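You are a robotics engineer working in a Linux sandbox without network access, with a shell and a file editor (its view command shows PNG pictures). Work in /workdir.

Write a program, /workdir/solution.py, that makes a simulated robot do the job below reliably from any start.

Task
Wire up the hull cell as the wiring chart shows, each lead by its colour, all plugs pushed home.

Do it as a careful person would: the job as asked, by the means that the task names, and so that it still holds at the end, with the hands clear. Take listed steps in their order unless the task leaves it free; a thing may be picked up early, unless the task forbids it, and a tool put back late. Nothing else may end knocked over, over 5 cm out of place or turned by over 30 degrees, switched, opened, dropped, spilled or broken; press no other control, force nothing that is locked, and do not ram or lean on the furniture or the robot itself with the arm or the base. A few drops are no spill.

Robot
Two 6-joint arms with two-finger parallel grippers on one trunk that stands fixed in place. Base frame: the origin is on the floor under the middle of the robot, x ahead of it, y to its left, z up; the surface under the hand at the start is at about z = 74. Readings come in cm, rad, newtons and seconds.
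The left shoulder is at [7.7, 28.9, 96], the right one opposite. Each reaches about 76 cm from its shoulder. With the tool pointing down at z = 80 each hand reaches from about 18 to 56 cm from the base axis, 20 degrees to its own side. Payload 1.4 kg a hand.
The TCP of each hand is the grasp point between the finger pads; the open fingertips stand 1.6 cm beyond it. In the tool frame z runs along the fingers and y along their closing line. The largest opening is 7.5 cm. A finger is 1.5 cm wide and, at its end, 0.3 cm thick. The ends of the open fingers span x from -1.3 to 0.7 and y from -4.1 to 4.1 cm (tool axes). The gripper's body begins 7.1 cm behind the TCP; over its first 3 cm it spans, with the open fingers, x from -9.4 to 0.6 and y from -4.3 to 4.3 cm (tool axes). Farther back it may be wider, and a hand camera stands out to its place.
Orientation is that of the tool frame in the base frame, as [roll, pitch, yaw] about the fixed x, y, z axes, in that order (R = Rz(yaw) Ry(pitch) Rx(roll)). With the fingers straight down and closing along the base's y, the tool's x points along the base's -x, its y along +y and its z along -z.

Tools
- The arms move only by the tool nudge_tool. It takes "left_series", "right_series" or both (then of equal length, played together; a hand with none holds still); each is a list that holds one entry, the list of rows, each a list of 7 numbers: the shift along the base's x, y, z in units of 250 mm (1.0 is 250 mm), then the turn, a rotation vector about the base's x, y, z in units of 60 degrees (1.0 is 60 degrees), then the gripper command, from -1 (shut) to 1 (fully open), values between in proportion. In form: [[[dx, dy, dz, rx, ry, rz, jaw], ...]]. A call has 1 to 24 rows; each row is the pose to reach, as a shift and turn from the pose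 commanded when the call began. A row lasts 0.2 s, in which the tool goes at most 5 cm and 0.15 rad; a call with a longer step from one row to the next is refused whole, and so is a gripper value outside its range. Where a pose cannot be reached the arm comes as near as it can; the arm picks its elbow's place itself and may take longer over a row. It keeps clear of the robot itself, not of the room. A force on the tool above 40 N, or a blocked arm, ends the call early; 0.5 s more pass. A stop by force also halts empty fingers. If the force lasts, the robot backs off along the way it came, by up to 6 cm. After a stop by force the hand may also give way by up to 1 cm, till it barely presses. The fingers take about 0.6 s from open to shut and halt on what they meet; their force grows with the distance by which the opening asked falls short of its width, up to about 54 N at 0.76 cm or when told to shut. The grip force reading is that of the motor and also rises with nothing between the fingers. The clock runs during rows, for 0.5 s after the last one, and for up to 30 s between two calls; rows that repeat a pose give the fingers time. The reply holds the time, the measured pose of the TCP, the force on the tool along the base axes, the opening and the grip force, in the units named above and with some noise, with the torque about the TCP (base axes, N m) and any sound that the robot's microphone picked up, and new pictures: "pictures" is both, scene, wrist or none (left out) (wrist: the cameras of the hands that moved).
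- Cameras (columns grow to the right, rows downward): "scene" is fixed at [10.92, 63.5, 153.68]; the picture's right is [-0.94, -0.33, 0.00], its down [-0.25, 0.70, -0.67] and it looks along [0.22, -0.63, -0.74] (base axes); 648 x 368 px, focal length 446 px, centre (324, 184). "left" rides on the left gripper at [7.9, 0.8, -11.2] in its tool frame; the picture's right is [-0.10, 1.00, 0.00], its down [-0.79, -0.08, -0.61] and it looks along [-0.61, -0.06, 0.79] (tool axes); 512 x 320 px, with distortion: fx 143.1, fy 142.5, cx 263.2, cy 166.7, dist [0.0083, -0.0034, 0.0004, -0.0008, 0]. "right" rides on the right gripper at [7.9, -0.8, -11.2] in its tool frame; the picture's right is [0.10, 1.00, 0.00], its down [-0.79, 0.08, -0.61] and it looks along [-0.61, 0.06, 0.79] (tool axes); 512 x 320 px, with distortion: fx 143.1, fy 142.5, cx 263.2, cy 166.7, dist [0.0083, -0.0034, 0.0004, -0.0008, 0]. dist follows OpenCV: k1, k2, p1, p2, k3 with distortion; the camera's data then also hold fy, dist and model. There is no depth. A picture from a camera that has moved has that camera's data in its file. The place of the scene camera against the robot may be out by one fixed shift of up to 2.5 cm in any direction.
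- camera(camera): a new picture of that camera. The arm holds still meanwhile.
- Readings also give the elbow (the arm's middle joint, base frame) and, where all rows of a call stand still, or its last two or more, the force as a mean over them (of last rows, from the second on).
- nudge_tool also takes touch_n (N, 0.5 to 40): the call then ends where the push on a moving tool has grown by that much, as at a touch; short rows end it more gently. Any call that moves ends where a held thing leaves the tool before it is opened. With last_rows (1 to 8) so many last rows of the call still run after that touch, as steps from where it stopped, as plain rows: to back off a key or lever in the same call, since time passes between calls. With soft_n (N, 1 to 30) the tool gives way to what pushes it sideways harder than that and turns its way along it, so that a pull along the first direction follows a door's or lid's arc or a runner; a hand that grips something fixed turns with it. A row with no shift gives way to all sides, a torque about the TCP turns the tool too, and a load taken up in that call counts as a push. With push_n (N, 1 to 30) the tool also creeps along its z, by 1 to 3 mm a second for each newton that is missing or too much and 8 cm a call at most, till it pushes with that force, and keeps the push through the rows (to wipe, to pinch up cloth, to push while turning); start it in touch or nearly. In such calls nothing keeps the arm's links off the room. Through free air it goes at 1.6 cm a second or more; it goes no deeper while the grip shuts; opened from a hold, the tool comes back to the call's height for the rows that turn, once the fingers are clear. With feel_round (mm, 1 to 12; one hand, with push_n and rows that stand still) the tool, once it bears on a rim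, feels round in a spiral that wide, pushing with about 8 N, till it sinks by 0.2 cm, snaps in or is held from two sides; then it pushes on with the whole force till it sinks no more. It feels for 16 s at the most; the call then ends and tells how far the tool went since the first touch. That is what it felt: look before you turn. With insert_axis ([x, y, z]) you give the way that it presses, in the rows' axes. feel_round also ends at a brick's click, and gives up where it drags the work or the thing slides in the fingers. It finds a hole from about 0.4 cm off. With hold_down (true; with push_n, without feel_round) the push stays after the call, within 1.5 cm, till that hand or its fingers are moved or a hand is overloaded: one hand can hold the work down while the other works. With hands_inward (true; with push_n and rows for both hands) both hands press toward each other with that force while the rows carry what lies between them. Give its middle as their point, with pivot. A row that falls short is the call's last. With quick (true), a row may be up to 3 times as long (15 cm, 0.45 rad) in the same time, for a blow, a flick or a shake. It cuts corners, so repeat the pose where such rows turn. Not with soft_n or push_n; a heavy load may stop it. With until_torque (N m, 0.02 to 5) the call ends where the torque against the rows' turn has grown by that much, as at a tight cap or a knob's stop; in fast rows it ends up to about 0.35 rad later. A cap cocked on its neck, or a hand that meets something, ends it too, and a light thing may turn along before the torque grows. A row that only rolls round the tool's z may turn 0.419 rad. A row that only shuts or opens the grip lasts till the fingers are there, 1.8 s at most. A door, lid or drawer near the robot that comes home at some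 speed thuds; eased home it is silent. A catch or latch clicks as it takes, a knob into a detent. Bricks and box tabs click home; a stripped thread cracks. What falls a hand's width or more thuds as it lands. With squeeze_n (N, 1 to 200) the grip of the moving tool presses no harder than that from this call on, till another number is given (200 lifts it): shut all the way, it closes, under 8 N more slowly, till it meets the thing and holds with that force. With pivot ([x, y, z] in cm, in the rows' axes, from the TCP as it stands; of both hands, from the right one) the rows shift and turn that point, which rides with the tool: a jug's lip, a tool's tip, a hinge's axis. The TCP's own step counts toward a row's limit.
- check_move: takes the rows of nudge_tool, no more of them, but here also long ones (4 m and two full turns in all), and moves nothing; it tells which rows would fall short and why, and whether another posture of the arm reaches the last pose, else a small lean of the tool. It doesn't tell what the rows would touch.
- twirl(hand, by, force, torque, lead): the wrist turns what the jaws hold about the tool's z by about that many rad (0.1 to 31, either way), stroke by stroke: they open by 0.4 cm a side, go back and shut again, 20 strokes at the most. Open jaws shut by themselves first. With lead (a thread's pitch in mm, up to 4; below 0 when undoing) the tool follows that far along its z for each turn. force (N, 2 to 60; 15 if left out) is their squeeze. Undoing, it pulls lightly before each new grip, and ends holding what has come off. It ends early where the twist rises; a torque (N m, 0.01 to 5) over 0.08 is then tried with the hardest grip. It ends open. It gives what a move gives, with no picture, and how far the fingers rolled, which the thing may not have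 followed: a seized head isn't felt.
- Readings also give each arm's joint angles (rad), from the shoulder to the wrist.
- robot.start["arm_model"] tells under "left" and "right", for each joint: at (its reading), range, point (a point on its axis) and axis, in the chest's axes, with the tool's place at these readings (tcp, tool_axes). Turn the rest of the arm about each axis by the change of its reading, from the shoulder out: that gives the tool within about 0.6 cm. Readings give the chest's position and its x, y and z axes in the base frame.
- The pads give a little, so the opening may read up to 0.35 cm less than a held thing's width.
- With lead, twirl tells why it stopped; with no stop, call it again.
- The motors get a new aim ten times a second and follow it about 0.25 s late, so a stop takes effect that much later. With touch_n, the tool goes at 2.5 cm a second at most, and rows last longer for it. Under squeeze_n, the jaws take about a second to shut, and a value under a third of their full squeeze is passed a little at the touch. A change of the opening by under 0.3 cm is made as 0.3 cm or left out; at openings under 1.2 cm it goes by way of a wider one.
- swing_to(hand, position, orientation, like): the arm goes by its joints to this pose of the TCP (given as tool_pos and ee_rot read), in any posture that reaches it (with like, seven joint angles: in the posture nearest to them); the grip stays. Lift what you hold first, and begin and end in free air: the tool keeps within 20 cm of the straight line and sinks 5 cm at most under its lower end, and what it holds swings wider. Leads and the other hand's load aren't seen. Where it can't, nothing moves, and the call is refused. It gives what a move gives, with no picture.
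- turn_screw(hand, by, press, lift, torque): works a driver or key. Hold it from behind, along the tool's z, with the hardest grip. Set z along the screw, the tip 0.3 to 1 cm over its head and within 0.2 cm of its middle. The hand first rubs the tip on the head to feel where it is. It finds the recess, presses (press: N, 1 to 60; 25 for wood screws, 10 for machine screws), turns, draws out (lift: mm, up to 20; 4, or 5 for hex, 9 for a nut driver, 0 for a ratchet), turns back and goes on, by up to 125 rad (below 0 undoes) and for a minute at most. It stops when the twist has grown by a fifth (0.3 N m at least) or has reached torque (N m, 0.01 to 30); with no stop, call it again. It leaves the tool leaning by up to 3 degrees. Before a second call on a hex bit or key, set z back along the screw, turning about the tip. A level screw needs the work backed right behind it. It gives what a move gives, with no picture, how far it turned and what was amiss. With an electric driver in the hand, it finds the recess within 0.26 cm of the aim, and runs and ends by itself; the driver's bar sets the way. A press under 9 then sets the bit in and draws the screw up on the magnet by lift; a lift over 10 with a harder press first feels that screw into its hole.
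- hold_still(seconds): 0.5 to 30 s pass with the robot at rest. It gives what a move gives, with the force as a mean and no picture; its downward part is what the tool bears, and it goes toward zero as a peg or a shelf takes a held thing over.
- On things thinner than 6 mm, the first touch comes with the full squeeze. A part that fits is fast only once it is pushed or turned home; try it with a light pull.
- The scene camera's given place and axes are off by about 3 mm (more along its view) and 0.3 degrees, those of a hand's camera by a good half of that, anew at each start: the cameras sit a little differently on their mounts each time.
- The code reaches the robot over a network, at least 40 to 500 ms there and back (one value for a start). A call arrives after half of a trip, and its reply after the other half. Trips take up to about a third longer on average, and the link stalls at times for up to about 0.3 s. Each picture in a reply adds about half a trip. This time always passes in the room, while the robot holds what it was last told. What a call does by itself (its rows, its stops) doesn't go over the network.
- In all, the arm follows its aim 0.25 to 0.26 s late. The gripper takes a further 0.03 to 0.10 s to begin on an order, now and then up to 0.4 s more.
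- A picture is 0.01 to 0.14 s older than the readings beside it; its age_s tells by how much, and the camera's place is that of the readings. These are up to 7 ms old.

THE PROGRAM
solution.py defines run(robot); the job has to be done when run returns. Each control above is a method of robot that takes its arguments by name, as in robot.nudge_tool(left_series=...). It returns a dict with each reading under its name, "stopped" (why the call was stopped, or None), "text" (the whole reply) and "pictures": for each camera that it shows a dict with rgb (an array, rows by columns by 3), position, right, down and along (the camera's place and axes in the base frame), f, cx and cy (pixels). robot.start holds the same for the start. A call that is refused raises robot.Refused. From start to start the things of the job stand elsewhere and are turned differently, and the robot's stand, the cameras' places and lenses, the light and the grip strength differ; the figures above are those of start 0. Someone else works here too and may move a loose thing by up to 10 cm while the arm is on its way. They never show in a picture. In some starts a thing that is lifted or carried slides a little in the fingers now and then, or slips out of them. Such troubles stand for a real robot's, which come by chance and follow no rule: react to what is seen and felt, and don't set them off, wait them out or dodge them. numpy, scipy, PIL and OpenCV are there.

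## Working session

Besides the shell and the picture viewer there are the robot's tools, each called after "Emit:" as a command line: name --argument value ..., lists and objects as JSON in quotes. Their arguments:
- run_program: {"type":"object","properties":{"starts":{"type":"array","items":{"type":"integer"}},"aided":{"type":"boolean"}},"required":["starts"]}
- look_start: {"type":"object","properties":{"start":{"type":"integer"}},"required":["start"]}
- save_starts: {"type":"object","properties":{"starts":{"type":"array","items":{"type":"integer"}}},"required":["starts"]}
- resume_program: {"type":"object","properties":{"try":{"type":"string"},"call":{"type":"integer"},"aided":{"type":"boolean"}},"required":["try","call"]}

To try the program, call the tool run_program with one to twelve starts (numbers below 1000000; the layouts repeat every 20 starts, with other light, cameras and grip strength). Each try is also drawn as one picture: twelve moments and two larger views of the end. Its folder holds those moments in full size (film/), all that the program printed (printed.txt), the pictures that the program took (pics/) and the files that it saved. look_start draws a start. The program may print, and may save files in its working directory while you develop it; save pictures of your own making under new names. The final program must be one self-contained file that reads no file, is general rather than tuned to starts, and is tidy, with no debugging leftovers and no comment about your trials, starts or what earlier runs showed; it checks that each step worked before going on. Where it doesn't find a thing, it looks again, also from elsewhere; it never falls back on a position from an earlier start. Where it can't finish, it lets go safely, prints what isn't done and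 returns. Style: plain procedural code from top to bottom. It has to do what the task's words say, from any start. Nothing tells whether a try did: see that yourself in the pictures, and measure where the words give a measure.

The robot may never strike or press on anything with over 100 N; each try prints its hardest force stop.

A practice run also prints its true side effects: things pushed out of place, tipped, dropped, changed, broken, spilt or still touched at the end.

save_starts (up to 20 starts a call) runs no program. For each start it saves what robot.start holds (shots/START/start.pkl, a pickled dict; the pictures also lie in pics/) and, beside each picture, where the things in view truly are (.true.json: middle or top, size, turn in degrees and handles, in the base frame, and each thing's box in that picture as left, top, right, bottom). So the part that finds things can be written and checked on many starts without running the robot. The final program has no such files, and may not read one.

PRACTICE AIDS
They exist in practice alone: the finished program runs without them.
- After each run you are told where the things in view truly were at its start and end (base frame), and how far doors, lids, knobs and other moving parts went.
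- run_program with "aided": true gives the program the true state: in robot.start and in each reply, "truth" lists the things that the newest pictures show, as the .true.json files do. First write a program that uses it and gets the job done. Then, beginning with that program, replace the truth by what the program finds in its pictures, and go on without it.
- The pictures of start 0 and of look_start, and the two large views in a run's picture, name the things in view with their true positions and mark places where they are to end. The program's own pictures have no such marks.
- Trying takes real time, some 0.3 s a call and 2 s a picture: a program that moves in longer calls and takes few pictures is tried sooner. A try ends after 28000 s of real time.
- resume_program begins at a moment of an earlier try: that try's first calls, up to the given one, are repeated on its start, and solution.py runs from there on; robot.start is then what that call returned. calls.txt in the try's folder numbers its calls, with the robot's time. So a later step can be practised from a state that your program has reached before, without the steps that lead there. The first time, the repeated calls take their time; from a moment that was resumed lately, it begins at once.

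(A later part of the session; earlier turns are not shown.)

Emit:
run_program --starts '[112,113,114,115,116,117,118,119,120,121,122,123]' --aided false

```text
start 112: the program ran to its end; ended at 2106 s after 892 calls; force stops 3, the hardest at 40 N; side effects: none; picture: runs/049_start112/film.png
truly, at the start (base frame, cm): red lead middle [22.9, 1.3, 74.3]; red plug middle [23.8, 29.0, 74.7], turned 62.0 degrees; red plug middle [21.8, -26.3, 74.7], turned 96.0 degrees; yellow lead middle [30.9, -4.6, 74.3]; yellow plug middle [29.3, 15.0, 74.7], turned 128.0 degrees; yellow plug middle [32.8, -24.3, 74.7], turned 105.0 degrees; black lead middle [42.0, 1.5, 74.4]; black plug middle [47.3, 24.6, 74.7], turned -38.0 degrees; black plug middle [38.1, -21.9, 74.7], turned 75.0 degrees; blue lead middle [45.7, 8.1, 74.3]; blue plug middle [46.6, 30.8, 74.7], turned 35.0 degrees; blue plug middle [45.5, -14.7, 74.7], turned 42.0 degrees; ammeter middle [56.5, -25.6, 80.4], turned -122.0 degrees; rectifier middle [59.0, 16.6, 79.1], turned -86.0 degrees; hull cell middle [56.5, -4.3, 81.1], turned -88.0 degrees; green specimen middle [38.5, 41.0, 75.2], turned 58.0 degrees
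truly, at the end (base frame, cm): red lead middle [41.4, -3.2, 77.2]; red plug middle [53.7, -15.6, 78.2], turned 21.0 degrees; red plug middle [48.6, 11.7, 78.2], turned -88.0 degrees; yellow lead middle [45.1, -10.3, 76.1]; yellow plug middle [47.5, -5.9, 78.2], turned 32.0 degrees; yellow plug middle [59.2, -13.3, 78.2], turned -159.0 degrees; black lead middle [37.0, 13.8, 76.7]; black plug middle [48.9, 22.7, 78.2], turned 43.0 degrees; black plug middle [48.7, 5.0, 78.2], turned -99.0 degrees; blue lead middle [35.1, 2.3, 75.2]; blue plug middle [48.8, 17.1, 78.2], turned 41.0 degrees; blue plug middle [32.2, -19.9, 75.3], turned 111.0 degrees; green specimen middle [38.5, 41.0, 75.2], turned 58.0 degrees; black specimen middle [38.5, 47.0, 75.2], turned -90.0 degrees; thread guard middle [30.0, 56.5, 75.0], turned 180.0 degrees; green specimen middle [45.5, 41.0, 75.2], turned -53.0 degrees
While freeing the right hand: stopped in row 3 (right hand): the force on the tool passed its limit at 40 N (the readings are from after the stop); the commanded pose is now the measured one
Not done: there is no blue plug in HEATER of the hull cell
Not done: there is no red plug in IN of the ammeter

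start 113: the program ran to its end; ended at 1056 s after 427 calls; force stops 0; side effects: none; picture: runs/049_start113/film.png
truly, at the start (base frame, cm): red lead middle [28.1, 3.1, 74.3]; red plug middle [29.2, 30.8, 74.7], turned 62.0 degrees; red plug middle [26.9, -24.6, 74.7], turned 95.0 degrees; yellow lead middle [32.3, -6.8, 74.3]; yellow plug middle [33.6, 12.9, 74.7], turned 119.0 degrees; yellow plug middle [31.2, -26.5, 74.7], turned 96.0 degrees; black lead middle [39.3, 11.8, 74.3]; black plug middle [39.7, 35.4, 74.7], turned 70.0 degrees; black plug middle [38.8, -12.0, 74.7], turned 82.0 degrees; blue lead middle [42.3, 1.8, 74.3]; blue plug middle [43.1, 25.5, 74.7], turned 92.0 degrees; blue plug middle [41.7, -21.9, 74.7], turned 91.0 degrees; rectifier middle [56.0, 22.1, 79.1], turned -86.0 degrees; ammeter middle [52.1, -18.9, 80.4], turned -123.0 degrees; hull cell middle [54.9, 0.7, 81.1], turned -91.0 degrees; green specimen middle [38.5, 46.0, 75.2], turned 58.0 degrees
truly, at the end (base frame, cm): red lead middle [34.0, 0.0, 75.9]; red plug middle [47.0, 16.0, 78.2], turned -68.0 degrees; red plug middle [45.0, -19.0, 78.2], turned -142.0 degrees; yellow lead middle [37.3, -7.2, 76.2]; yellow plug middle [47.5, -4.7, 78.2], turned 69.0 degrees; yellow plug middle [47.8, -13.7, 78.2], turned 70.0 degrees; black lead middle [35.5, 14.9, 76.1]; black plug middle [46.3, 27.0, 78.2], turned 78.0 degrees; black plug middle [47.7, 6.3, 78.2], turned 169.0 degrees; blue lead middle [35.3, 11.2, 75.9]; blue plug middle [46.7, 21.5, 78.2], turned -65.0 degrees; blue plug middle [47.6, 0.8, 78.2], turned 98.0 degrees; green specimen middle [38.5, 46.0, 75.2], turned 58.0 degrees; black specimen middle [38.5, 52.0, 75.2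], turned -90.0 degrees; thread guard middle [30.0, 61.5, 75.0], turned 180.0 degrees; green specimen middle [45.5, 46.0, 75.2], turned -53.0 degrees
All leads are wired as the chart shows, and each plug has snapped home.

start 114: the program ran to its end; ended at 854 s after 377 calls; force stops 0; side effects: none; picture: runs/049_start114/film.png
truly, at the start (base frame, cm): red lead middle [25.4, 23.2, 74.3]; red plug middle [23.4, 50.9, 74.7], turned 68.0 degrees; red plug middle [27.2, -4.4, 74.7], turned 102.0 degrees; yellow lead middle [31.0, 7.0, 74.3]; yellow plug middle [30.6, 26.7, 74.7], turned 124.0 degrees; yellow plug middle [31.6, -12.7, 74.7], turned 101.0 degrees; black lead middle [33.5, 13.2, 74.3]; black plug middle [30.7, 36.7, 74.7], turned 78.0 degrees; black plug middle [36.1, -10.4, 74.7], turned 90.0 degrees; blue lead middle [38.1, 17.3, 74.3]; blue plug middle [35.3, 40.8, 74.7], turned 101.0 degrees; blue plug middle [41.0, -6.3, 74.7], turned 99.0 degrees; rectifier middle [55.3, 31.3, 79.1], turned -89.0 degrees; ammeter middle [55.5, -7.2, 80.4], turned -98.0 degrees; hull cell middle [54.8, 11.3, 81.1], turned -88.0 degrees; green specimen middle [38.5, 56.0, 75.2], turned 58.0 degrees
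truly, at the end (base frame, cm): red lead middle [35.3, 8.2, 75.9]; red plug middle [46.0, 25.7, 78.2], turned 35.0 degrees; red plug middle [48.3, -9.3, 78.2], turned 160.0 degrees; yellow lead middle [38.1, 2.2, 76.2]; yellow plug middle [47.7, 5.5, 78.2], turned 78.0 degrees; yellow plug middle [49.2, -3.3, 78.2], turned 99.0 degrees; black lead middle [35.1, 24.5, 76.2]; black plug middle [45.9, 36.7, 78.2], turned 71.0 degrees; black plug middle [47.3, 16.5, 78.2], turned 149.0 degrees; blue lead middle [35.0, 21.6, 75.9]; blue plug middle [46.0, 31.2, 78.2], turned -68.0 degrees; blue plug middle [47.5, 11.0, 78.2], turned 120.0 degrees; green specimen middle [38.5, 56.0, 75.2], turned 58.0 degrees; black specimen middle [38.5, 62.0, 75.2], turned -90.0 degrees; green specimen middle [45.5, 56.0, 75.2], turned -53.0 degrees; red specimen middle [45.5, 62.0, 75.2], turned 95.0 degrees
All leads are wired as the chart shows, and each plug has snapped home.

start 115: the program ran to its end; ended at 894 s after 377 calls; force stops 0; side effects: none; picture: runs/049_start115/film.png
truly, at the start (base frame, cm): red lead middle [27.5, -1.0, 74.3]; red plug middle [27.6, 26.7, 74.7], turned 64.0 degrees; red plug middle [27.2, -28.7, 74.7], turned 97.0 degrees; yellow lead middle [29.9, -16.5, 74.3]; yellow plug middle [31.5, 3.2, 74.7], turned 118.0 degrees; yellow plug middle [28.4, -36.1, 74.7], turned 95.0 degrees; black lead middle [36.1, 0.7, 74.3]; black plug middle [36.9, 24.3, 74.7], turned 69.0 degrees; black plug middle [35.2, -23.0, 74.7], turned 81.0 degrees; blue lead middle [46.0, -6.3, 74.3]; blue plug middle [44.0, 17.3, 74.7], turned 99.0 degrees; blue plug middle [48.1, -29.9, 74.7], turned 97.0 degrees; rectifier middle [55.7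, 11.7, 79.1], turned -88.0 degrees; ammeter middle [59.8, -26.4, 80.4], turned -93.0 degrees; hull cell middle [56.8, -8.6, 81.1], turned -92.0 degrees; green specimen middle [38.5, 36.0, 75.2], turned 58.0 degrees
truly, at the end (base frame, cm): red lead middle [38.1, -12.8, 75.8]; red plug middle [46.6, 5.8, 78.2], turned 81.0 degrees; red plug middle [52.9, -29.1, 78.2], turned 151.0 degrees; yellow lead middle [40.9, -18.5, 76.2]; yellow plug middle [49.4, -13.9, 78.2], turned 77.0 degrees; yellow plug middle [53.2, -23.1, 78.2], turned -131.0 degrees; black lead middle [36.3, 5.0, 76.1]; black plug middle [46.1, 16.8, 78.2], turned 81.0 degrees; black plug middle [49.7, -2.9, 78.2], turned 120.0 degrees; blue lead middle [36.1, 1.4, 75.8]; blue plug middle [46.4, 11.3, 78.2], turned -22.0 degrees; blue plug middle [49.5, -8.4, 78.2], turned -100.0 degrees; thread guard middle [30.0, 51.5, 75.0], turned 180.0 degrees; black specimen middle [38.5, 42.0, 75.2], turned -90.0 degrees; green specimen middle [38.5, 36.0, 75.2], turned 58.0 degrees; red specimen middle [45.5, 42.0, 75.2], turned 95.0 degrees
All leads are wired as the chart shows, and each plug has snapped home.

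start 116: the program ran to its end; ended at 859 s after 345 calls; force stops 0; side effects: none; picture: runs/049_start116/film.png
truly, at the start (base frame, cm): red lead middle [30.1, 9.4, 74.3]; red plug middle [32.9, 36.9, 74.7], turned 68.0 degrees; red plug middle [26.6, -18.1, 74.7], turned 89.0 degrees; yellow lead middle [31.7, 9.8, 74.3]; yellow plug middle [28.2, 29.2, 74.7], turned 134.0 degrees; yellow plug middle [35.4, -9.5, 74.7], turned 111.0 degrees; black lead middle [37.2, 1.3, 74.3]; black plug middle [33.5, 24.7, 74.7], turned 80.0 degrees; black plug middle [40.6, -22.2, 74.7], turned 92.0 degrees; blue lead middle [46.2, 17.4, 74.3]; blue plug middle [46.9, 41.1, 74.7], turned 93.0 degrees; blue plug middle [45.7, -6.3, 74.7], turned 91.0 degrees; rectifier middle [59.2, 28.1, 79.1], turned -78.0 degrees; ammeter middle [56.7, -13.3, 80.4], turned -105.0 degrees; hull cell middle [59.0, 5.1, 81.1], turned -97.0 degrees; green specimen middle [43.5, 51.0, 75.2], turned 58.0 degrees
truly, at the end (base frame, cm): red lead middle [38.6, 3.0, 76.0]; red plug middle [51.2, 20.9, 78.2], turned -106.0 degrees; red plug middle [49.4, -14.4, 78.2], turned 72.0 degrees; yellow lead middle [40.7, -1.9, 76.2]; yellow plug middle [51.1, 0.6, 78.2], turned 10.0 degrees; yellow plug middle [50.9, -8.6, 78.2], turned 86.0 degrees; black lead middle [39.3, 18.9, 76.2]; black plug middle [49.0, 31.6, 78.2], turned -54.0 degrees; black plug middle [52.5, 11.5, 78.2], turned 159.0 degrees; blue lead middle [39.5, 17.4, 75.9]; blue plug middle [50.1, 26.3, 78.2], turned -61.0 degrees; blue plug middle [51.8, 6.0, 78.2], turned 90.0 degrees; green specimen middle [43.5, 51.0, 75.2], turned 58.0 degrees; black specimen middle [43.5, 57.0, 75.2], turned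 -90.0 degrees; thread guard middle [35.0, 66.5, 75.0], turned 180.0 degrees; green specimen middle [50.5, 51.0, 75.2], turned -53.0 degrees
All leads are wired as the chart shows, and each plug has snapped home.

start 117: the program ran to its end; ended at 1131 s after 445 calls; force stops 0; side effects: none; picture: runs/049_start117/film.png
truly, at the start (base frame, cm): red lead middle [21.5, 8.4, 74.3]; red plug middle [25.0, 35.9, 74.7], turned 56.0 degrees; red plug middle [17.8, -19.0, 74.7], turned 90.0 degrees; yellow lead middle [24.1, -2.0, 74.3]; yellow plug middle [25.8, 17.6, 74.7], turned 118.0 degrees; yellow plug middle [22.6, -21.7, 74.7], turned 95.0 degrees; black lead middle [30.8, 14.1, 74.3]; black plug middle [29.2, 37.7, 74.7], turned 75.0 degrees; black plug middle [32.3, -9.6, 74.7], turned 87.0 degrees; blue lead middle [35.6, -0.1, 74.3]; blue plug middle [36.5, 23.6, 74.7], turned 92.0 degrees; blue plug middle [34.8, -23.7, 74.7], turned 90.0 degrees; ammeter middle [53.3, -16.6, 80.4], turned -82.0 degrees; rectifier middle [49.1, 21.9, 79.1], turned -74.0 degrees; hull cell middle [50.5, 1.0, 81.1], turned -90.0 degrees; green specimen middle [33.5, 46.0, 75.2], turned 58.0 degrees
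truly, at the end (base frame, cm): red lead middle [33.2, -5.4, 76.0]; red plug middle [41.6, 14.0, 78.2], turned -34.0 degrees; red plug middle [47.0, -20.5, 78.2], turned 144.0 degrees; yellow lead middle [34.5, -8.5, 76.2]; yellow plug middle [43.2, -4.5, 78.2], turned 55.0 degrees; yellow plug middle [46.2, -14.6, 78.2], turned -101.0 degrees; black lead middle [29.3, 12.5, 76.1]; black plug middle [38.7, 24.6, 78.2], turned 52.0 degrees; black plug middle [43.2, 6.5, 78.2], turned 147.0 degrees; blue lead middle [29.6, 8.9, 75.9]; blue plug middle [40.2, 19.3, 78.2], turned 67.0 degrees; blue plug middle [43.2, 1.0, 78.2], turned 100.0 degrees; green specimen middle [33.5, 46.0, 75.2], turned 58.0 degrees; black specimen middle [33.5, 52.0, 75.2], turned -90.0 degrees; green specimen middle [40.5, 46.0, 75.2], turned -53.0 degrees; red specimen middle [40.5, 52.0, 75.2], turned 95.0 degrees
All leads are wired as the chart shows, and each plug has snapped home.

start 118: the program ran to its end; ended at 1516 s after 569 calls; force stops 0; side effects: none; picture: runs/049_start118/film.png
truly, at the start (base frame, cm): red lead middle [29.6, -0.1, 74.4]; red plug middle [29.2, 27.3, 74.7], turned 55.0 degrees; red plug middle [36.0, -26.3, 74.7], turned -84.0 degrees; yellow lead middle [32.2, -10.5, 74.3]; yellow plug middle [37.6, 8.5, 74.7], turned 101.0 degrees; yellow plug middle [26.8, -29.5, 74.7], turned 92.0 degrees; black lead middle [46.9, 10.2, 74.3]; black plug middle [51.7, 33.3, 74.7], turned 28.0 degrees; black plug middle [41.5, -12.8, 74.7], turned 81.0 degrees; blue lead middle [44.6, -5.6, 74.4]; blue plug middle [46.4, 17.9, 74.7], turned -84.0 degrees; blue plug middle [39.2, -28.6, 74.7], turned 83.0 degrees; ammeter middle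 [56.7, -24.3, 80.4], turned -104.0 degrees; hull cell middle [60.2, -4.9, 81.1], turned -94.0 degrees; rectifier middle [63.2, 16.0, 79.1], turned -87.0 degrees
truly, at the end (base frame, cm): red lead middle [43.3, -7.3, 77.1]; red plug middle [54.2, 10.1, 78.2], turned 83.0 degrees; red plug middle [49.4, -25.6, 78.2], turned -170.0 degrees; yellow lead middle [41.4, -12.5, 76.1]; yellow plug middle [52.5, -9.8, 78.2], turned 83.0 degrees; yellow plug middle [50.8, -19.8, 78.2], turned 158.0 degrees; black lead middle [42.1, 9.4, 76.0]; black plug middle [53.6, 21.1, 78.2], turned 31.0 degrees; black plug middle [53.3, 1.1, 78.2], turned -108.0 degrees; blue lead middle [41.7, 7.1, 76.1]; blue plug middle [53.9, 15.6, 78.2], turned 73.0 degrees; blue plug middle [53.0, -4.4, 78.2], turned -161.0 degrees; thread guard middle [35.0, 56.5, 75.0], turned 180.0 degrees; green specimen middle [43.5, 41.0, 75.2], turned 58.0 degrees; black specimen middle [43.5, 47.0, 75.2], turned -90.0 degrees; green specimen middle [50.5, 41.0, 75.2], turned -53.0 degrees
All leads are wired as the chart shows, and each plug has snapped home.

start 119: the program ran to its end; ended at 1508 s after 640 calls; force stops 0; side effects: none; picture: runs/049_start119/film.png
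truly, at the start (base frame, cm): red lead middle [28.5, 8.5, 74.3]; red plug middle [31.9, 36.0, 74.7], turned 31.0 degrees; red plug middle [25.5, -19.0, 74.7], turned 89.0 degrees; yellow lead middle [31.4, -0.8, 74.3]; yellow plug middle [31.9, 18.9, 74.7], turned 102.0 degrees; yellow plug middle [32.5, -20.4, 74.7], turned 107.0 degrees; black lead middle [43.2, 18.9, 74.4]; black plug middle [45.6, 40.9, 74.7], turned 141.0 degrees; black plug middle [32.5, -1.6, 74.7], turned -28.0 degrees; blue lead middle [40.8, 7.6, 74.3]; blue plug middle [41.5, 31.2, 74.7], turned 92.0 degrees; blue plug middle [40.1, -15.8, 74.7], turned -147.0 degrees; ammeter middle [52.2, -10.6, 80.4], turned -81.0 degrees; hull cell middle [53.4, 6.7, 81.1], turned -88.0 degrees; rectifier middle [57.2, 26.3, 79.1], turned -88.0 degrees; green specimen middle [38.5, 51.0, 75.2], turned 58.0 degrees
truly, at the end (base frame, cm): red lead middle [36.0, 1.3, 75.5]; red plug middle [48.1, 20.4, 78.2], turned -74.0 degrees; red plug middle [45.9, -14.6, 78.2], turned 107.0 degrees; yellow lead middle [40.8, 3.3, 77.7]; yellow plug middle [46.5, 2.3, 78.2], turned 84.0 degrees; yellow plug middle [45.0, -8.5, 78.2], turned 179.0 degrees; black lead middle [41.7, 19.0, 78.0]; black plug middle [47.6, 31.3, 78.2], turned -84.0 degrees; black plug middle [47.6, 13.2, 78.2], turned -131.0 degrees; blue lead middle [40.6, 12.6, 76.1]; blue plug middle [47.8, 25.9, 78.2], turned -88.0 degrees; blue plug middle [47.0, 7.8, 78.2], turned 96.0 degrees; green specimen middle [38.5, 51.0, 75.2], turned 58.0 degrees; black specimen middle [38.5, 57.0, 75.2], turned -90.0 degrees; green specimen middle [45.5, 51.0, 75.2], turned -53.0 degrees; thread guard middle [30.0, 66.5, 75.0], turned 180.0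 degrees
While freeing the left hand: left hand out of reach, approached as far as the arm can
All leads are wired as the chart shows, and each plug has snapped home.

start 120: the program ran to its end; ended at 954 s after 384 calls; force stops 0; side effects: none; picture: runs/049_start120/film.png
truly, at the start (base frame, cm): red lead middle [19.5, -0.8, 74.3]; red plug middle [18.5, 26.9, 74.7], turned 66.0 degrees; red plug middle [20.2, -28.5, 74.7], turned 100.0 degrees; yellow lead middle [23.6, 3.4, 74.3]; yellow plug middle [23.0, 23.1, 74.7], turned 125.0 degrees; yellow plug middle [24.3, -16.3, 74.7], turned 102.0 degrees; black lead middle [43.1, 14.0, 74.3]; black plug middle [46.4, 37.5, 74.7], turned 7.0 degrees; black plug middle [39.7, -9.4, 74.7], turned 56.0 degrees; blue lead middle [35.3, 2.8, 74.3]; blue plug middle [34.0, 26.4, 74.7], turned 97.0 degrees; blue plug middle [36.8, -20.9, 74.7], turned 95.0 degrees; ammeter middle [49.6, -18.4, 80.4], turned -106.0 degrees; rectifier middle [54.1, 21.0, 79.1], turned -87.0 degrees; hull cell middle [53.6, 1.4, 81.1], turned -91.0 degrees; green specimen middle [33.5, 46.0, 75.2], turned 58.0 degrees
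truly, at the end (base frame, cm): red lead middle [31.5, -1.6, 75.8]; red plug middle [45.1, 15.0, 78.2], turned 4.0 degrees; red plug middle [42.2, -19.5, 78.2], turned 78.0 degrees; yellow lead middle [34.9, -6.2, 76.1]; yellow plug middle [46.2, -4.0, 78.2], turned 55.0 degrees; yellow plug middle [43.9, -13.7, 78.2], turned 95.0 degrees; black lead middle [33.6, 14.9, 75.9]; black plug middle [44.5, 26.0, 78.2], turned -1.0 degrees; black plug middle [46.4, 7.0, 78.2], turned 174.0 degrees; blue lead middle [33.5, 11.0, 76.0]; blue plug middle [44.8, 20.5, 78.2], turned -67.0 degrees; blue plug middle [46.3, 1.5, 78.2], turned 106.0 degrees; green specimen middle [33.5, 46.0, 75.2], turned 58.0 degrees; black specimen middle [33.5, 52.0, 75.2], turned -90.0 degrees; green specimen middle [40.5, 46.0, 75.2], turned -53.0 degrees; red specimen middle [40.5, 52.0, 75.2], turned 95.0 degrees
All leads are wired as the chart shows, and each plug has snapped home.

start 121: the program ran to its end; ended at 865 s after 372 calls; force stops 0; side effects: none; picture: runs/049_start121/film.png
truly, at the start (base frame, cm): red lead middle [36.9, 5.2, 74.4]; red plug middle [39.9, 32.6, 74.7], turned 93.0 degrees; red plug middle [31.5, -21.9, 74.7], turned 44.0 degrees; yellow lead middle [35.9, -3.8, 74.3]; yellow plug middle [33.2, 15.7, 74.7], turned 152.0 degrees; yellow plug middle [36.3, -23.4, 74.7], turned 79.0 degrees; black lead middle [38.9, -0.6, 74.4]; black plug middle [34.7, 22.5, 74.7], turned 102.0 degrees; black plug middle [40.5, -24.3, 74.7], turned 93.0 degrees; blue lead middle [45.7, 1.5, 74.3]; blue plug middle [46.0, 25.2, 74.7], turned 94.0 degrees; blue plug middle [45.6, -22.2, 74.7], turned 92.0 degrees; ammeter middle [59.3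, -23.9, 80.4], turned -111.0 degrees; hull cell middle [61.0, -3.6, 81.1], turned -88.0 degrees; rectifier middle [61.2, 17.7, 79.1], turned -84.0 degrees; green specimen middle [43.5, 41.0, 75.2], turned 58.0 degrees
truly, at the end (base frame, cm): red lead middle [41.8, -2.8, 75.8]; red plug middle [52.5, 11.3, 78.2], turned -79.0 degrees; red plug middle [51.8, -24.3, 78.2], turned -111.0 degrees; yellow lead middle [43.5, -12.4, 76.2]; yellow plug middle [53.9, -9.3, 78.2], turned 19.0 degrees; yellow plug middle [53.9, -18.7, 78.2], turned 172.0 degrees; black lead middle [42.2, 7.9, 76.1]; black plug middle [51.4, 22.2, 78.2], turned -43.0 degrees; black plug middle [53.5, 1.6, 78.2], turned 127.0 degrees; blue lead middle [41.2, 4.9, 76.1]; blue plug middle [52.0, 16.7, 78.2], turned 81.0 degrees; blue plug middle [53.7, -3.9, 78.2], turned 95.0 degrees; thread guard middle [35.0, 56.5, 75.0], turned 180.0 degrees; green specimen middle [43.5, 41.0, 75.2], turned 58.0 degrees; black specimen middle [43.5, 47.0, 75.2], turned -90.0 degrees; green specimen middle [50.5, 41.0, 75.2], turned -53.0 degrees
All leads are wired as the chart shows, and each plug has snapped home.

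start 122: the program ran to its end; ended at 948 s after 423 calls; force stops 1, the hardest at 40 N; side effects: none; picture: runs/049_start122/film.png
truly, at the start (base frame, cm): red lead middle [21.0, 4.7, 74.3]; red plug middle [23.7, 32.3, 74.7], turned 58.0 degrees; red plug middle [18.1, -22.8, 74.7], turned 92.0 degrees; yellow lead middle [24.9, -0.2, 74.3]; yellow plug middle [27.5, 19.3, 74.7], turned 115.0 degrees; yellow plug middle [22.4, -19.7, 74.7], turned 92.0 degrees; black lead middle [31.0, 7.5, 74.3]; black plug middle [28.7, 31.1, 74.7], turned 77.0 degrees; black plug middle [33.2, -16.1, 74.7], turned 89.0 degrees; blue lead middle [33.9, -8.7, 74.3]; blue plug middle [33.4, 15.0, 74.7], turned 95.0 degrees; blue plug middle [34.5, -32.4, 74.7], turned 94.0 degrees; ammeter middle [50.1, -23.2, 80.4], turned -102.0 degrees; rectifier middle [49.7, 18.3, 79.1], turned -72.0 degrees; hull cell middle [52.8, -4.9, 81.1], turned -97.0 degrees; green specimen middle [33.5, 41.0, 75.2], turned 58.0 degrees
truly, at the end (base frame, cm): red lead middle [30.5, -7.9, 75.7]; red plug middle [42.6, 10.2, 78.2], turned -59.0 degrees; red plug middle [42.8, -24.7, 78.2], turned -119.0 degrees; yellow lead middle [34.2, -11.9, 76.1]; yellow plug middle [44.9, -9.4, 78.2], turned 5.0 degrees; yellow plug middle [44.1, -18.8, 78.2], turned 93.0 degrees; black lead middle [31.2, 8.0, 76.1]; black plug middle [39.2, 20.7, 78.2], turned -53.0 degrees; black plug middle [46.3, 1.5, 78.2], turned -104.0 degrees; blue lead middle [31.3, 4.7, 75.9]; blue plug middle [40.9, 15.4, 78.2], turned -35.0 degrees; blue plug middle [45.6, -4.0, 78.2], turned -124.0 degrees; black specimen middle [33.5, 47.0, 75.2], turned -90.0 degrees; green specimen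 middle [33.5, 41.0, 75.2], turned 58.0 degrees; thread guard middle [25.0, 56.5, 75.0], turned 180.0 degrees; red specimen middle [40.5, 47.0, 75.2], turned 95.0 degrees
All leads are wired as the chart shows, and each plug has snapped home.

start 123: the program ran to its end; ended at 1134 s after 445 calls; force stops 0; side effects: none; picture: runs/049_start123/film.png
truly, at the start (base frame, cm): red lead middle [28.5, 11.0, 74.3]; red plug middle [29.1, 38.6, 74.7], turned 62.0 degrees; red plug middle [27.6, -16.7, 74.7], turned 96.0 degrees; yellow lead middle [32.6, 5.1, 74.3]; yellow plug middle [33.3, 24.8, 74.7], turned 121.0 degrees; yellow plug middle [32.1, -14.6, 74.7], turned 98.0 degrees; black lead middle [47.0, 23.0, 74.3]; black plug middle [50.0, 46.5, 74.8], turned 82.0 degrees; black plug middle [43.9, -0.5, 74.7], turned 82.0 degrees; blue lead middle [41.1, 7.7, 74.3]; blue plug middle [41.6, 31.4, 74.7], turned 93.0 degrees; blue plug middle [40.7, -16.0, 74.7], turned 93.0 degrees; rectifier middle [53.9, 31.0, 79.2], turned -83.0 degrees; hull cell middle [53.8, 11.0, 81.1], turned -89.0 degrees; ammeter middle [55.2, -7.6, 80.4], turned -97.0 degrees; green specimen middle [38.5, 56.0, 75.2], turned 58.0 degrees
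truly, at the end (base frame, cm): red lead middle [34.2, 4.9, 75.8]; red plug middle [45.3, 22.7, 78.2], turned 66.0 degrees; red plug middle [48.1, -9.8, 78.2], turned 163.0 degrees; yellow lead middle [37.2, 1.3, 76.2]; yellow plug middle [46.6, 5.4, 78.2], turned 79.0 degrees; yellow plug middle [48.8, -3.9, 78.2], turned -107.0 degrees; black lead middle [42.0, 30.0, 75.3]; black plug middle [42.8, 33.3, 78.3], turned -127.0 degrees; black plug middle [46.4, 16.4, 78.2], turned -178.0 degrees; blue lead middle [33.7, 16.4, 76.1]; blue plug middle [44.1, 28.0, 78.3], turned 92.0 degrees; blue plug middle [46.5, 10.9, 78.2], turned 132.0 degrees; green specimen middle [38.5, 56.0, 75.2], turned 58.0 degrees; black specimen middle [38.5, 62.0, 75.2], turned -90.0 degrees; green specimen middle [45.5, 56.0, 75.2], turned -53.0 degrees; red specimen middle [45.5, 62.0, 75.2], turned 95.0 degrees
All leads are wired as the chart shows, and each plug has snapped home.
```

```bash
cd /workdir && cp solution.py sol_049.py && cp -r parts parts_049 && cat dev/p1.py dev/p2.py; ls runs/049_start112/pics | wc -l; ls runs/049_start112/pics | head -5; ls runs/049_start112/film
```

```text
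from lib import *
import json,os
# p1.py RUN t0 t1 [step] [cols] : wrist pictures of a tidy run between two times
run=sys.argv[1];t0,t1=map(float,sys.argv[2:4]);step=int(sys.argv[4]) if len(sys.argv)>4 else 1
C=[l.split() for l in open(f'/workdir/runs/{run}/calls.txt')];cams=[(int(c[0]),float(c[1])) for c in C if len(c)>3 and c[3]=='camera']
F=[f for f in sorted(glob.glob(f'/workdir/runs/{run}/pics/*.png'),key=lambda f:int(os.path.basename(f).split('_')[0])) if not os.path.basename(f).startswith('000')]
ims=[]
for (n,t),f in [x for x in zip(cams,F) if t0<=x[0][1]<=t1][::step][:20]:
    a=cv2.imread(f)[::-1,::-1];a=(255*(a/255.)**.75).astype(np.uint8)[40:,56:456]
    ims.append(label(np.ascontiguousarray(a),'%d %.0fs %s'%(n,t,os.path.basename(f)[:-4])))
print(len(cams),len(F),len(ims));sheet(ims,4)
from lib import *
import os
# p2.py RUN n... : zoomed wrist pictures (by picture number)
run=sys.argv[1];ims=[]
for n in sys.argv[2:]:
    f=glob.glob(f'/workdir/runs/{run}/pics/{int(n):03d}_*.png')[0]
    a=cv2.imread(f)[::-1,::-1];a=(255*(a/255.)**.55).astype(np.uint8)[110:210,195:295]
    ims.append(label(cv2.resize(a,None,fx=4,fy=4,interpolation=cv2.INTER_CUBIC),os.path.basename(f)[:-4]))
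sheet(ims,4)
350
000_left.json
000_left.png
000_right.json
000_right.png
000_scene.json
00_0s.png
01_49s.png
02_117s.png
03_206s.png
04_319s.png
05_506s.png
06_734s.png
07_908s.png
08_1118s.png
09_1455s.png
10_1793s.png
11_2106s.png
```

View /workdir/runs/049_start112/film.png

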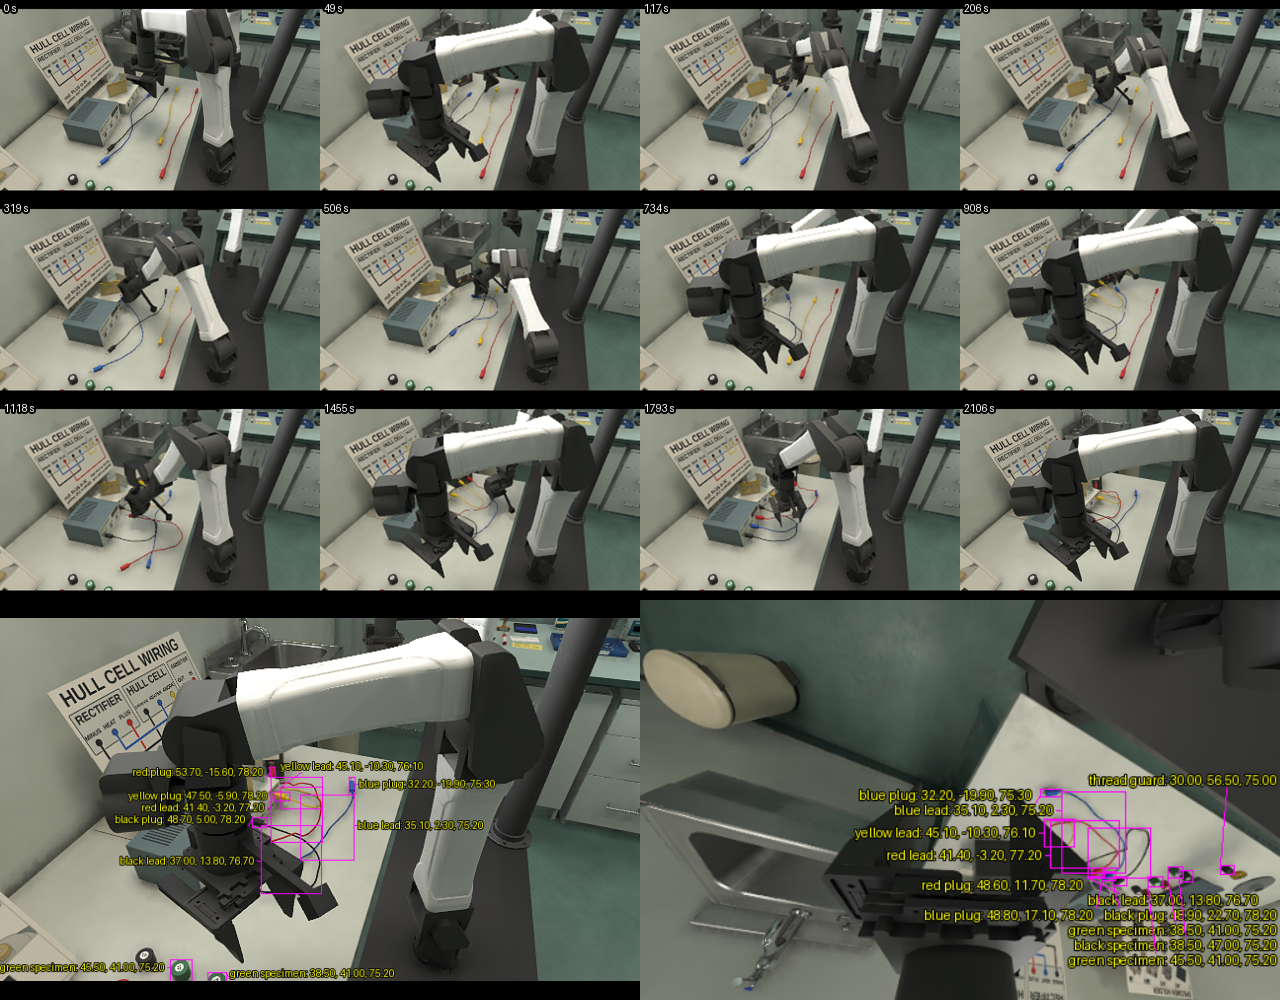

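```bash
cd /workdir && ls && cmp solution.py sol_049.py && echo same; ls -d */ | head -50; cat dev/p1.py; cat dev/p2.py
```

```text
__pycache__
dev
final.py
mk.sh
parts
parts_035
parts_042
parts_043
parts_044
parts_048
parts_049
pics
runs
shots
sol_044.py
sol_049.py
solution.py
start0
tmp
same
__pycache__/
dev/
parts/
parts_035/
parts_042/
parts_043/
parts_044/
parts_048/
parts_049/
pics/
runs/
shots/
start0/
tmp/
from lib import *
import json,os
# p1.py RUN t0 t1 [step] [cols] : wrist pictures of a tidy run between two times
run=sys.argv[1];t0,t1=map(float,sys.argv[2:4]);step=int(sys.argv[4]) if len(sys.argv)>4 else 1
C=[l.split() for l in open(f'/workdir/runs/{run}/calls.txt')];cams=[(int(c[0]),float(c[1])) for c in C if len(c)>3 and c[3]=='camera']
F=[f for f in sorted(glob.glob(f'/workdir/runs/{run}/pics/*.png'),key=lambda f:int(os.path.basename(f).split('_')[0])) if not os.path.basename(f).startswith('000')]
ims=[]
for (n,t),f in [x for x in zip(cams,F) if t0<=x[0][1]<=t1][::step][:20]:
    a=cv2.imread(f)[::-1,::-1];a=(255*(a/255.)**.75).astype(np.uint8)[40:,56:456]
    ims.append(label(np.ascontiguousarray(a),'%d %.0fs %s'%(n,t,os.path.basename(f)[:-4])))
print(len(cams),len(F),len(ims));sheet(ims,4)
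from lib import *
import os
# p2.py RUN n... : zoomed wrist pictures (by picture number)
run=sys.argv[1];ims=[]
for n in sys.argv[2:]:
    f=glob.glob(f'/workdir/runs/{run}/pics/{int(n):03d}_*.png')[0]
    a=cv2.imread(f)[::-1,::-1];a=(255*(a/255.)**.55).astype(np.uint8)[110:210,195:295]
    ims.append(label(cv2.resize(a,None,fx=4,fy=4,interpolation=cv2.INTER_CUBIC),os.path.basename(f)[:-4]))
sheet(ims,4)
```

```bash
cd /workdir && ls runs | tail -30; ls runs/049_start112 runs/049_start112/film; cat runs/049_start112/printed.txt; wc -l runs/049_start112/calls.txt; head -50 runs/049_start112/calls.txt | cut -c1-200
```

```text
046_start103
046_start203
046_start223
046_start243
046_start263
047_start263
048_start200
048_start201
048_start202
048_start205
048_start208
048_start213
048_start216
048_start217
048_start222
048_start283
048_start303
048_start323
049_start112
049_start113
049_start114
049_start115
049_start116
049_start117
049_start118
049_start119
049_start120
049_start121
049_start122
049_start123
runs/049_start112:
calls.txt
film
film.png
pics
printed.txt
solution.py

runs/049_start112/film:
00_0s.png
01_49s.png
02_117s.png
03_206s.png
04_319s.png
05_506s.png
06_734s.png
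07_908s.png
08_1118s.png
09_1455s.png
10_1793s.png
11_2106s.png
While freeing the right hand: stopped in row 3 (right hand): the force on the tool passed its limit at 40 N (the readings are from after the stop); the commanded pose is now the measured one
Not done: there is no blue plug in HEATER of the hull cell
Not done: there is no red plug in IN of the ammeter
892 runs/049_start112/calls.txt
1 3.8 s nudge_tool
2 6.4 s nudge_tool
3 6.5 s camera
4 10.1 s nudge_tool
5 10.2 s camera
6 12.4 s nudge_tool
7 12.6 s camera
8 15.6 s nudge_tool
9 15.7 s camera
10 18.6 s nudge_tool
11 18.7 s camera
12 21.7 s nudge_tool
13 21.8 s camera
14 24.9 s nudge_tool
15 25.0 s camera
16 30.6 s nudge_tool
17 32.9 s nudge_tool
18 37.1 s nudge_tool
19 37.2 s camera
20 40.6 s nudge_tool
21 40.7 s camera
22 43.1 s nudge_tool
23 43.2 s camera
24 46.2 s nudge_tool
25 46.3 s camera
26 49.2 s nudge_tool
27 49.3 s camera
28 52.5 s nudge_tool
29 52.7 s camera
30 55.7 s nudge_tool
31 56.0 s camera
32 62.7 s nudge_tool
33 63.7 s nudge_tool
34 63.9 s camera
35 69.0 s nudge_tool
36 72.9 s nudge_tool
37 73.0 s camera
38 77.7 s nudge_tool
39 82.3 s nudge_tool
40 82.4 s camera
41 88.8 s nudge_tool
42 91.4 s nudge_tool
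43 92.8 s hold_still
44 92.9 s camera
45 99.0 s nudge_tool
46 102.4 s nudge_tool
47 107.0 s nudge_tool
48 107.2 s camera
49 110.4 s nudge_tool
50 110.5 s camera
```

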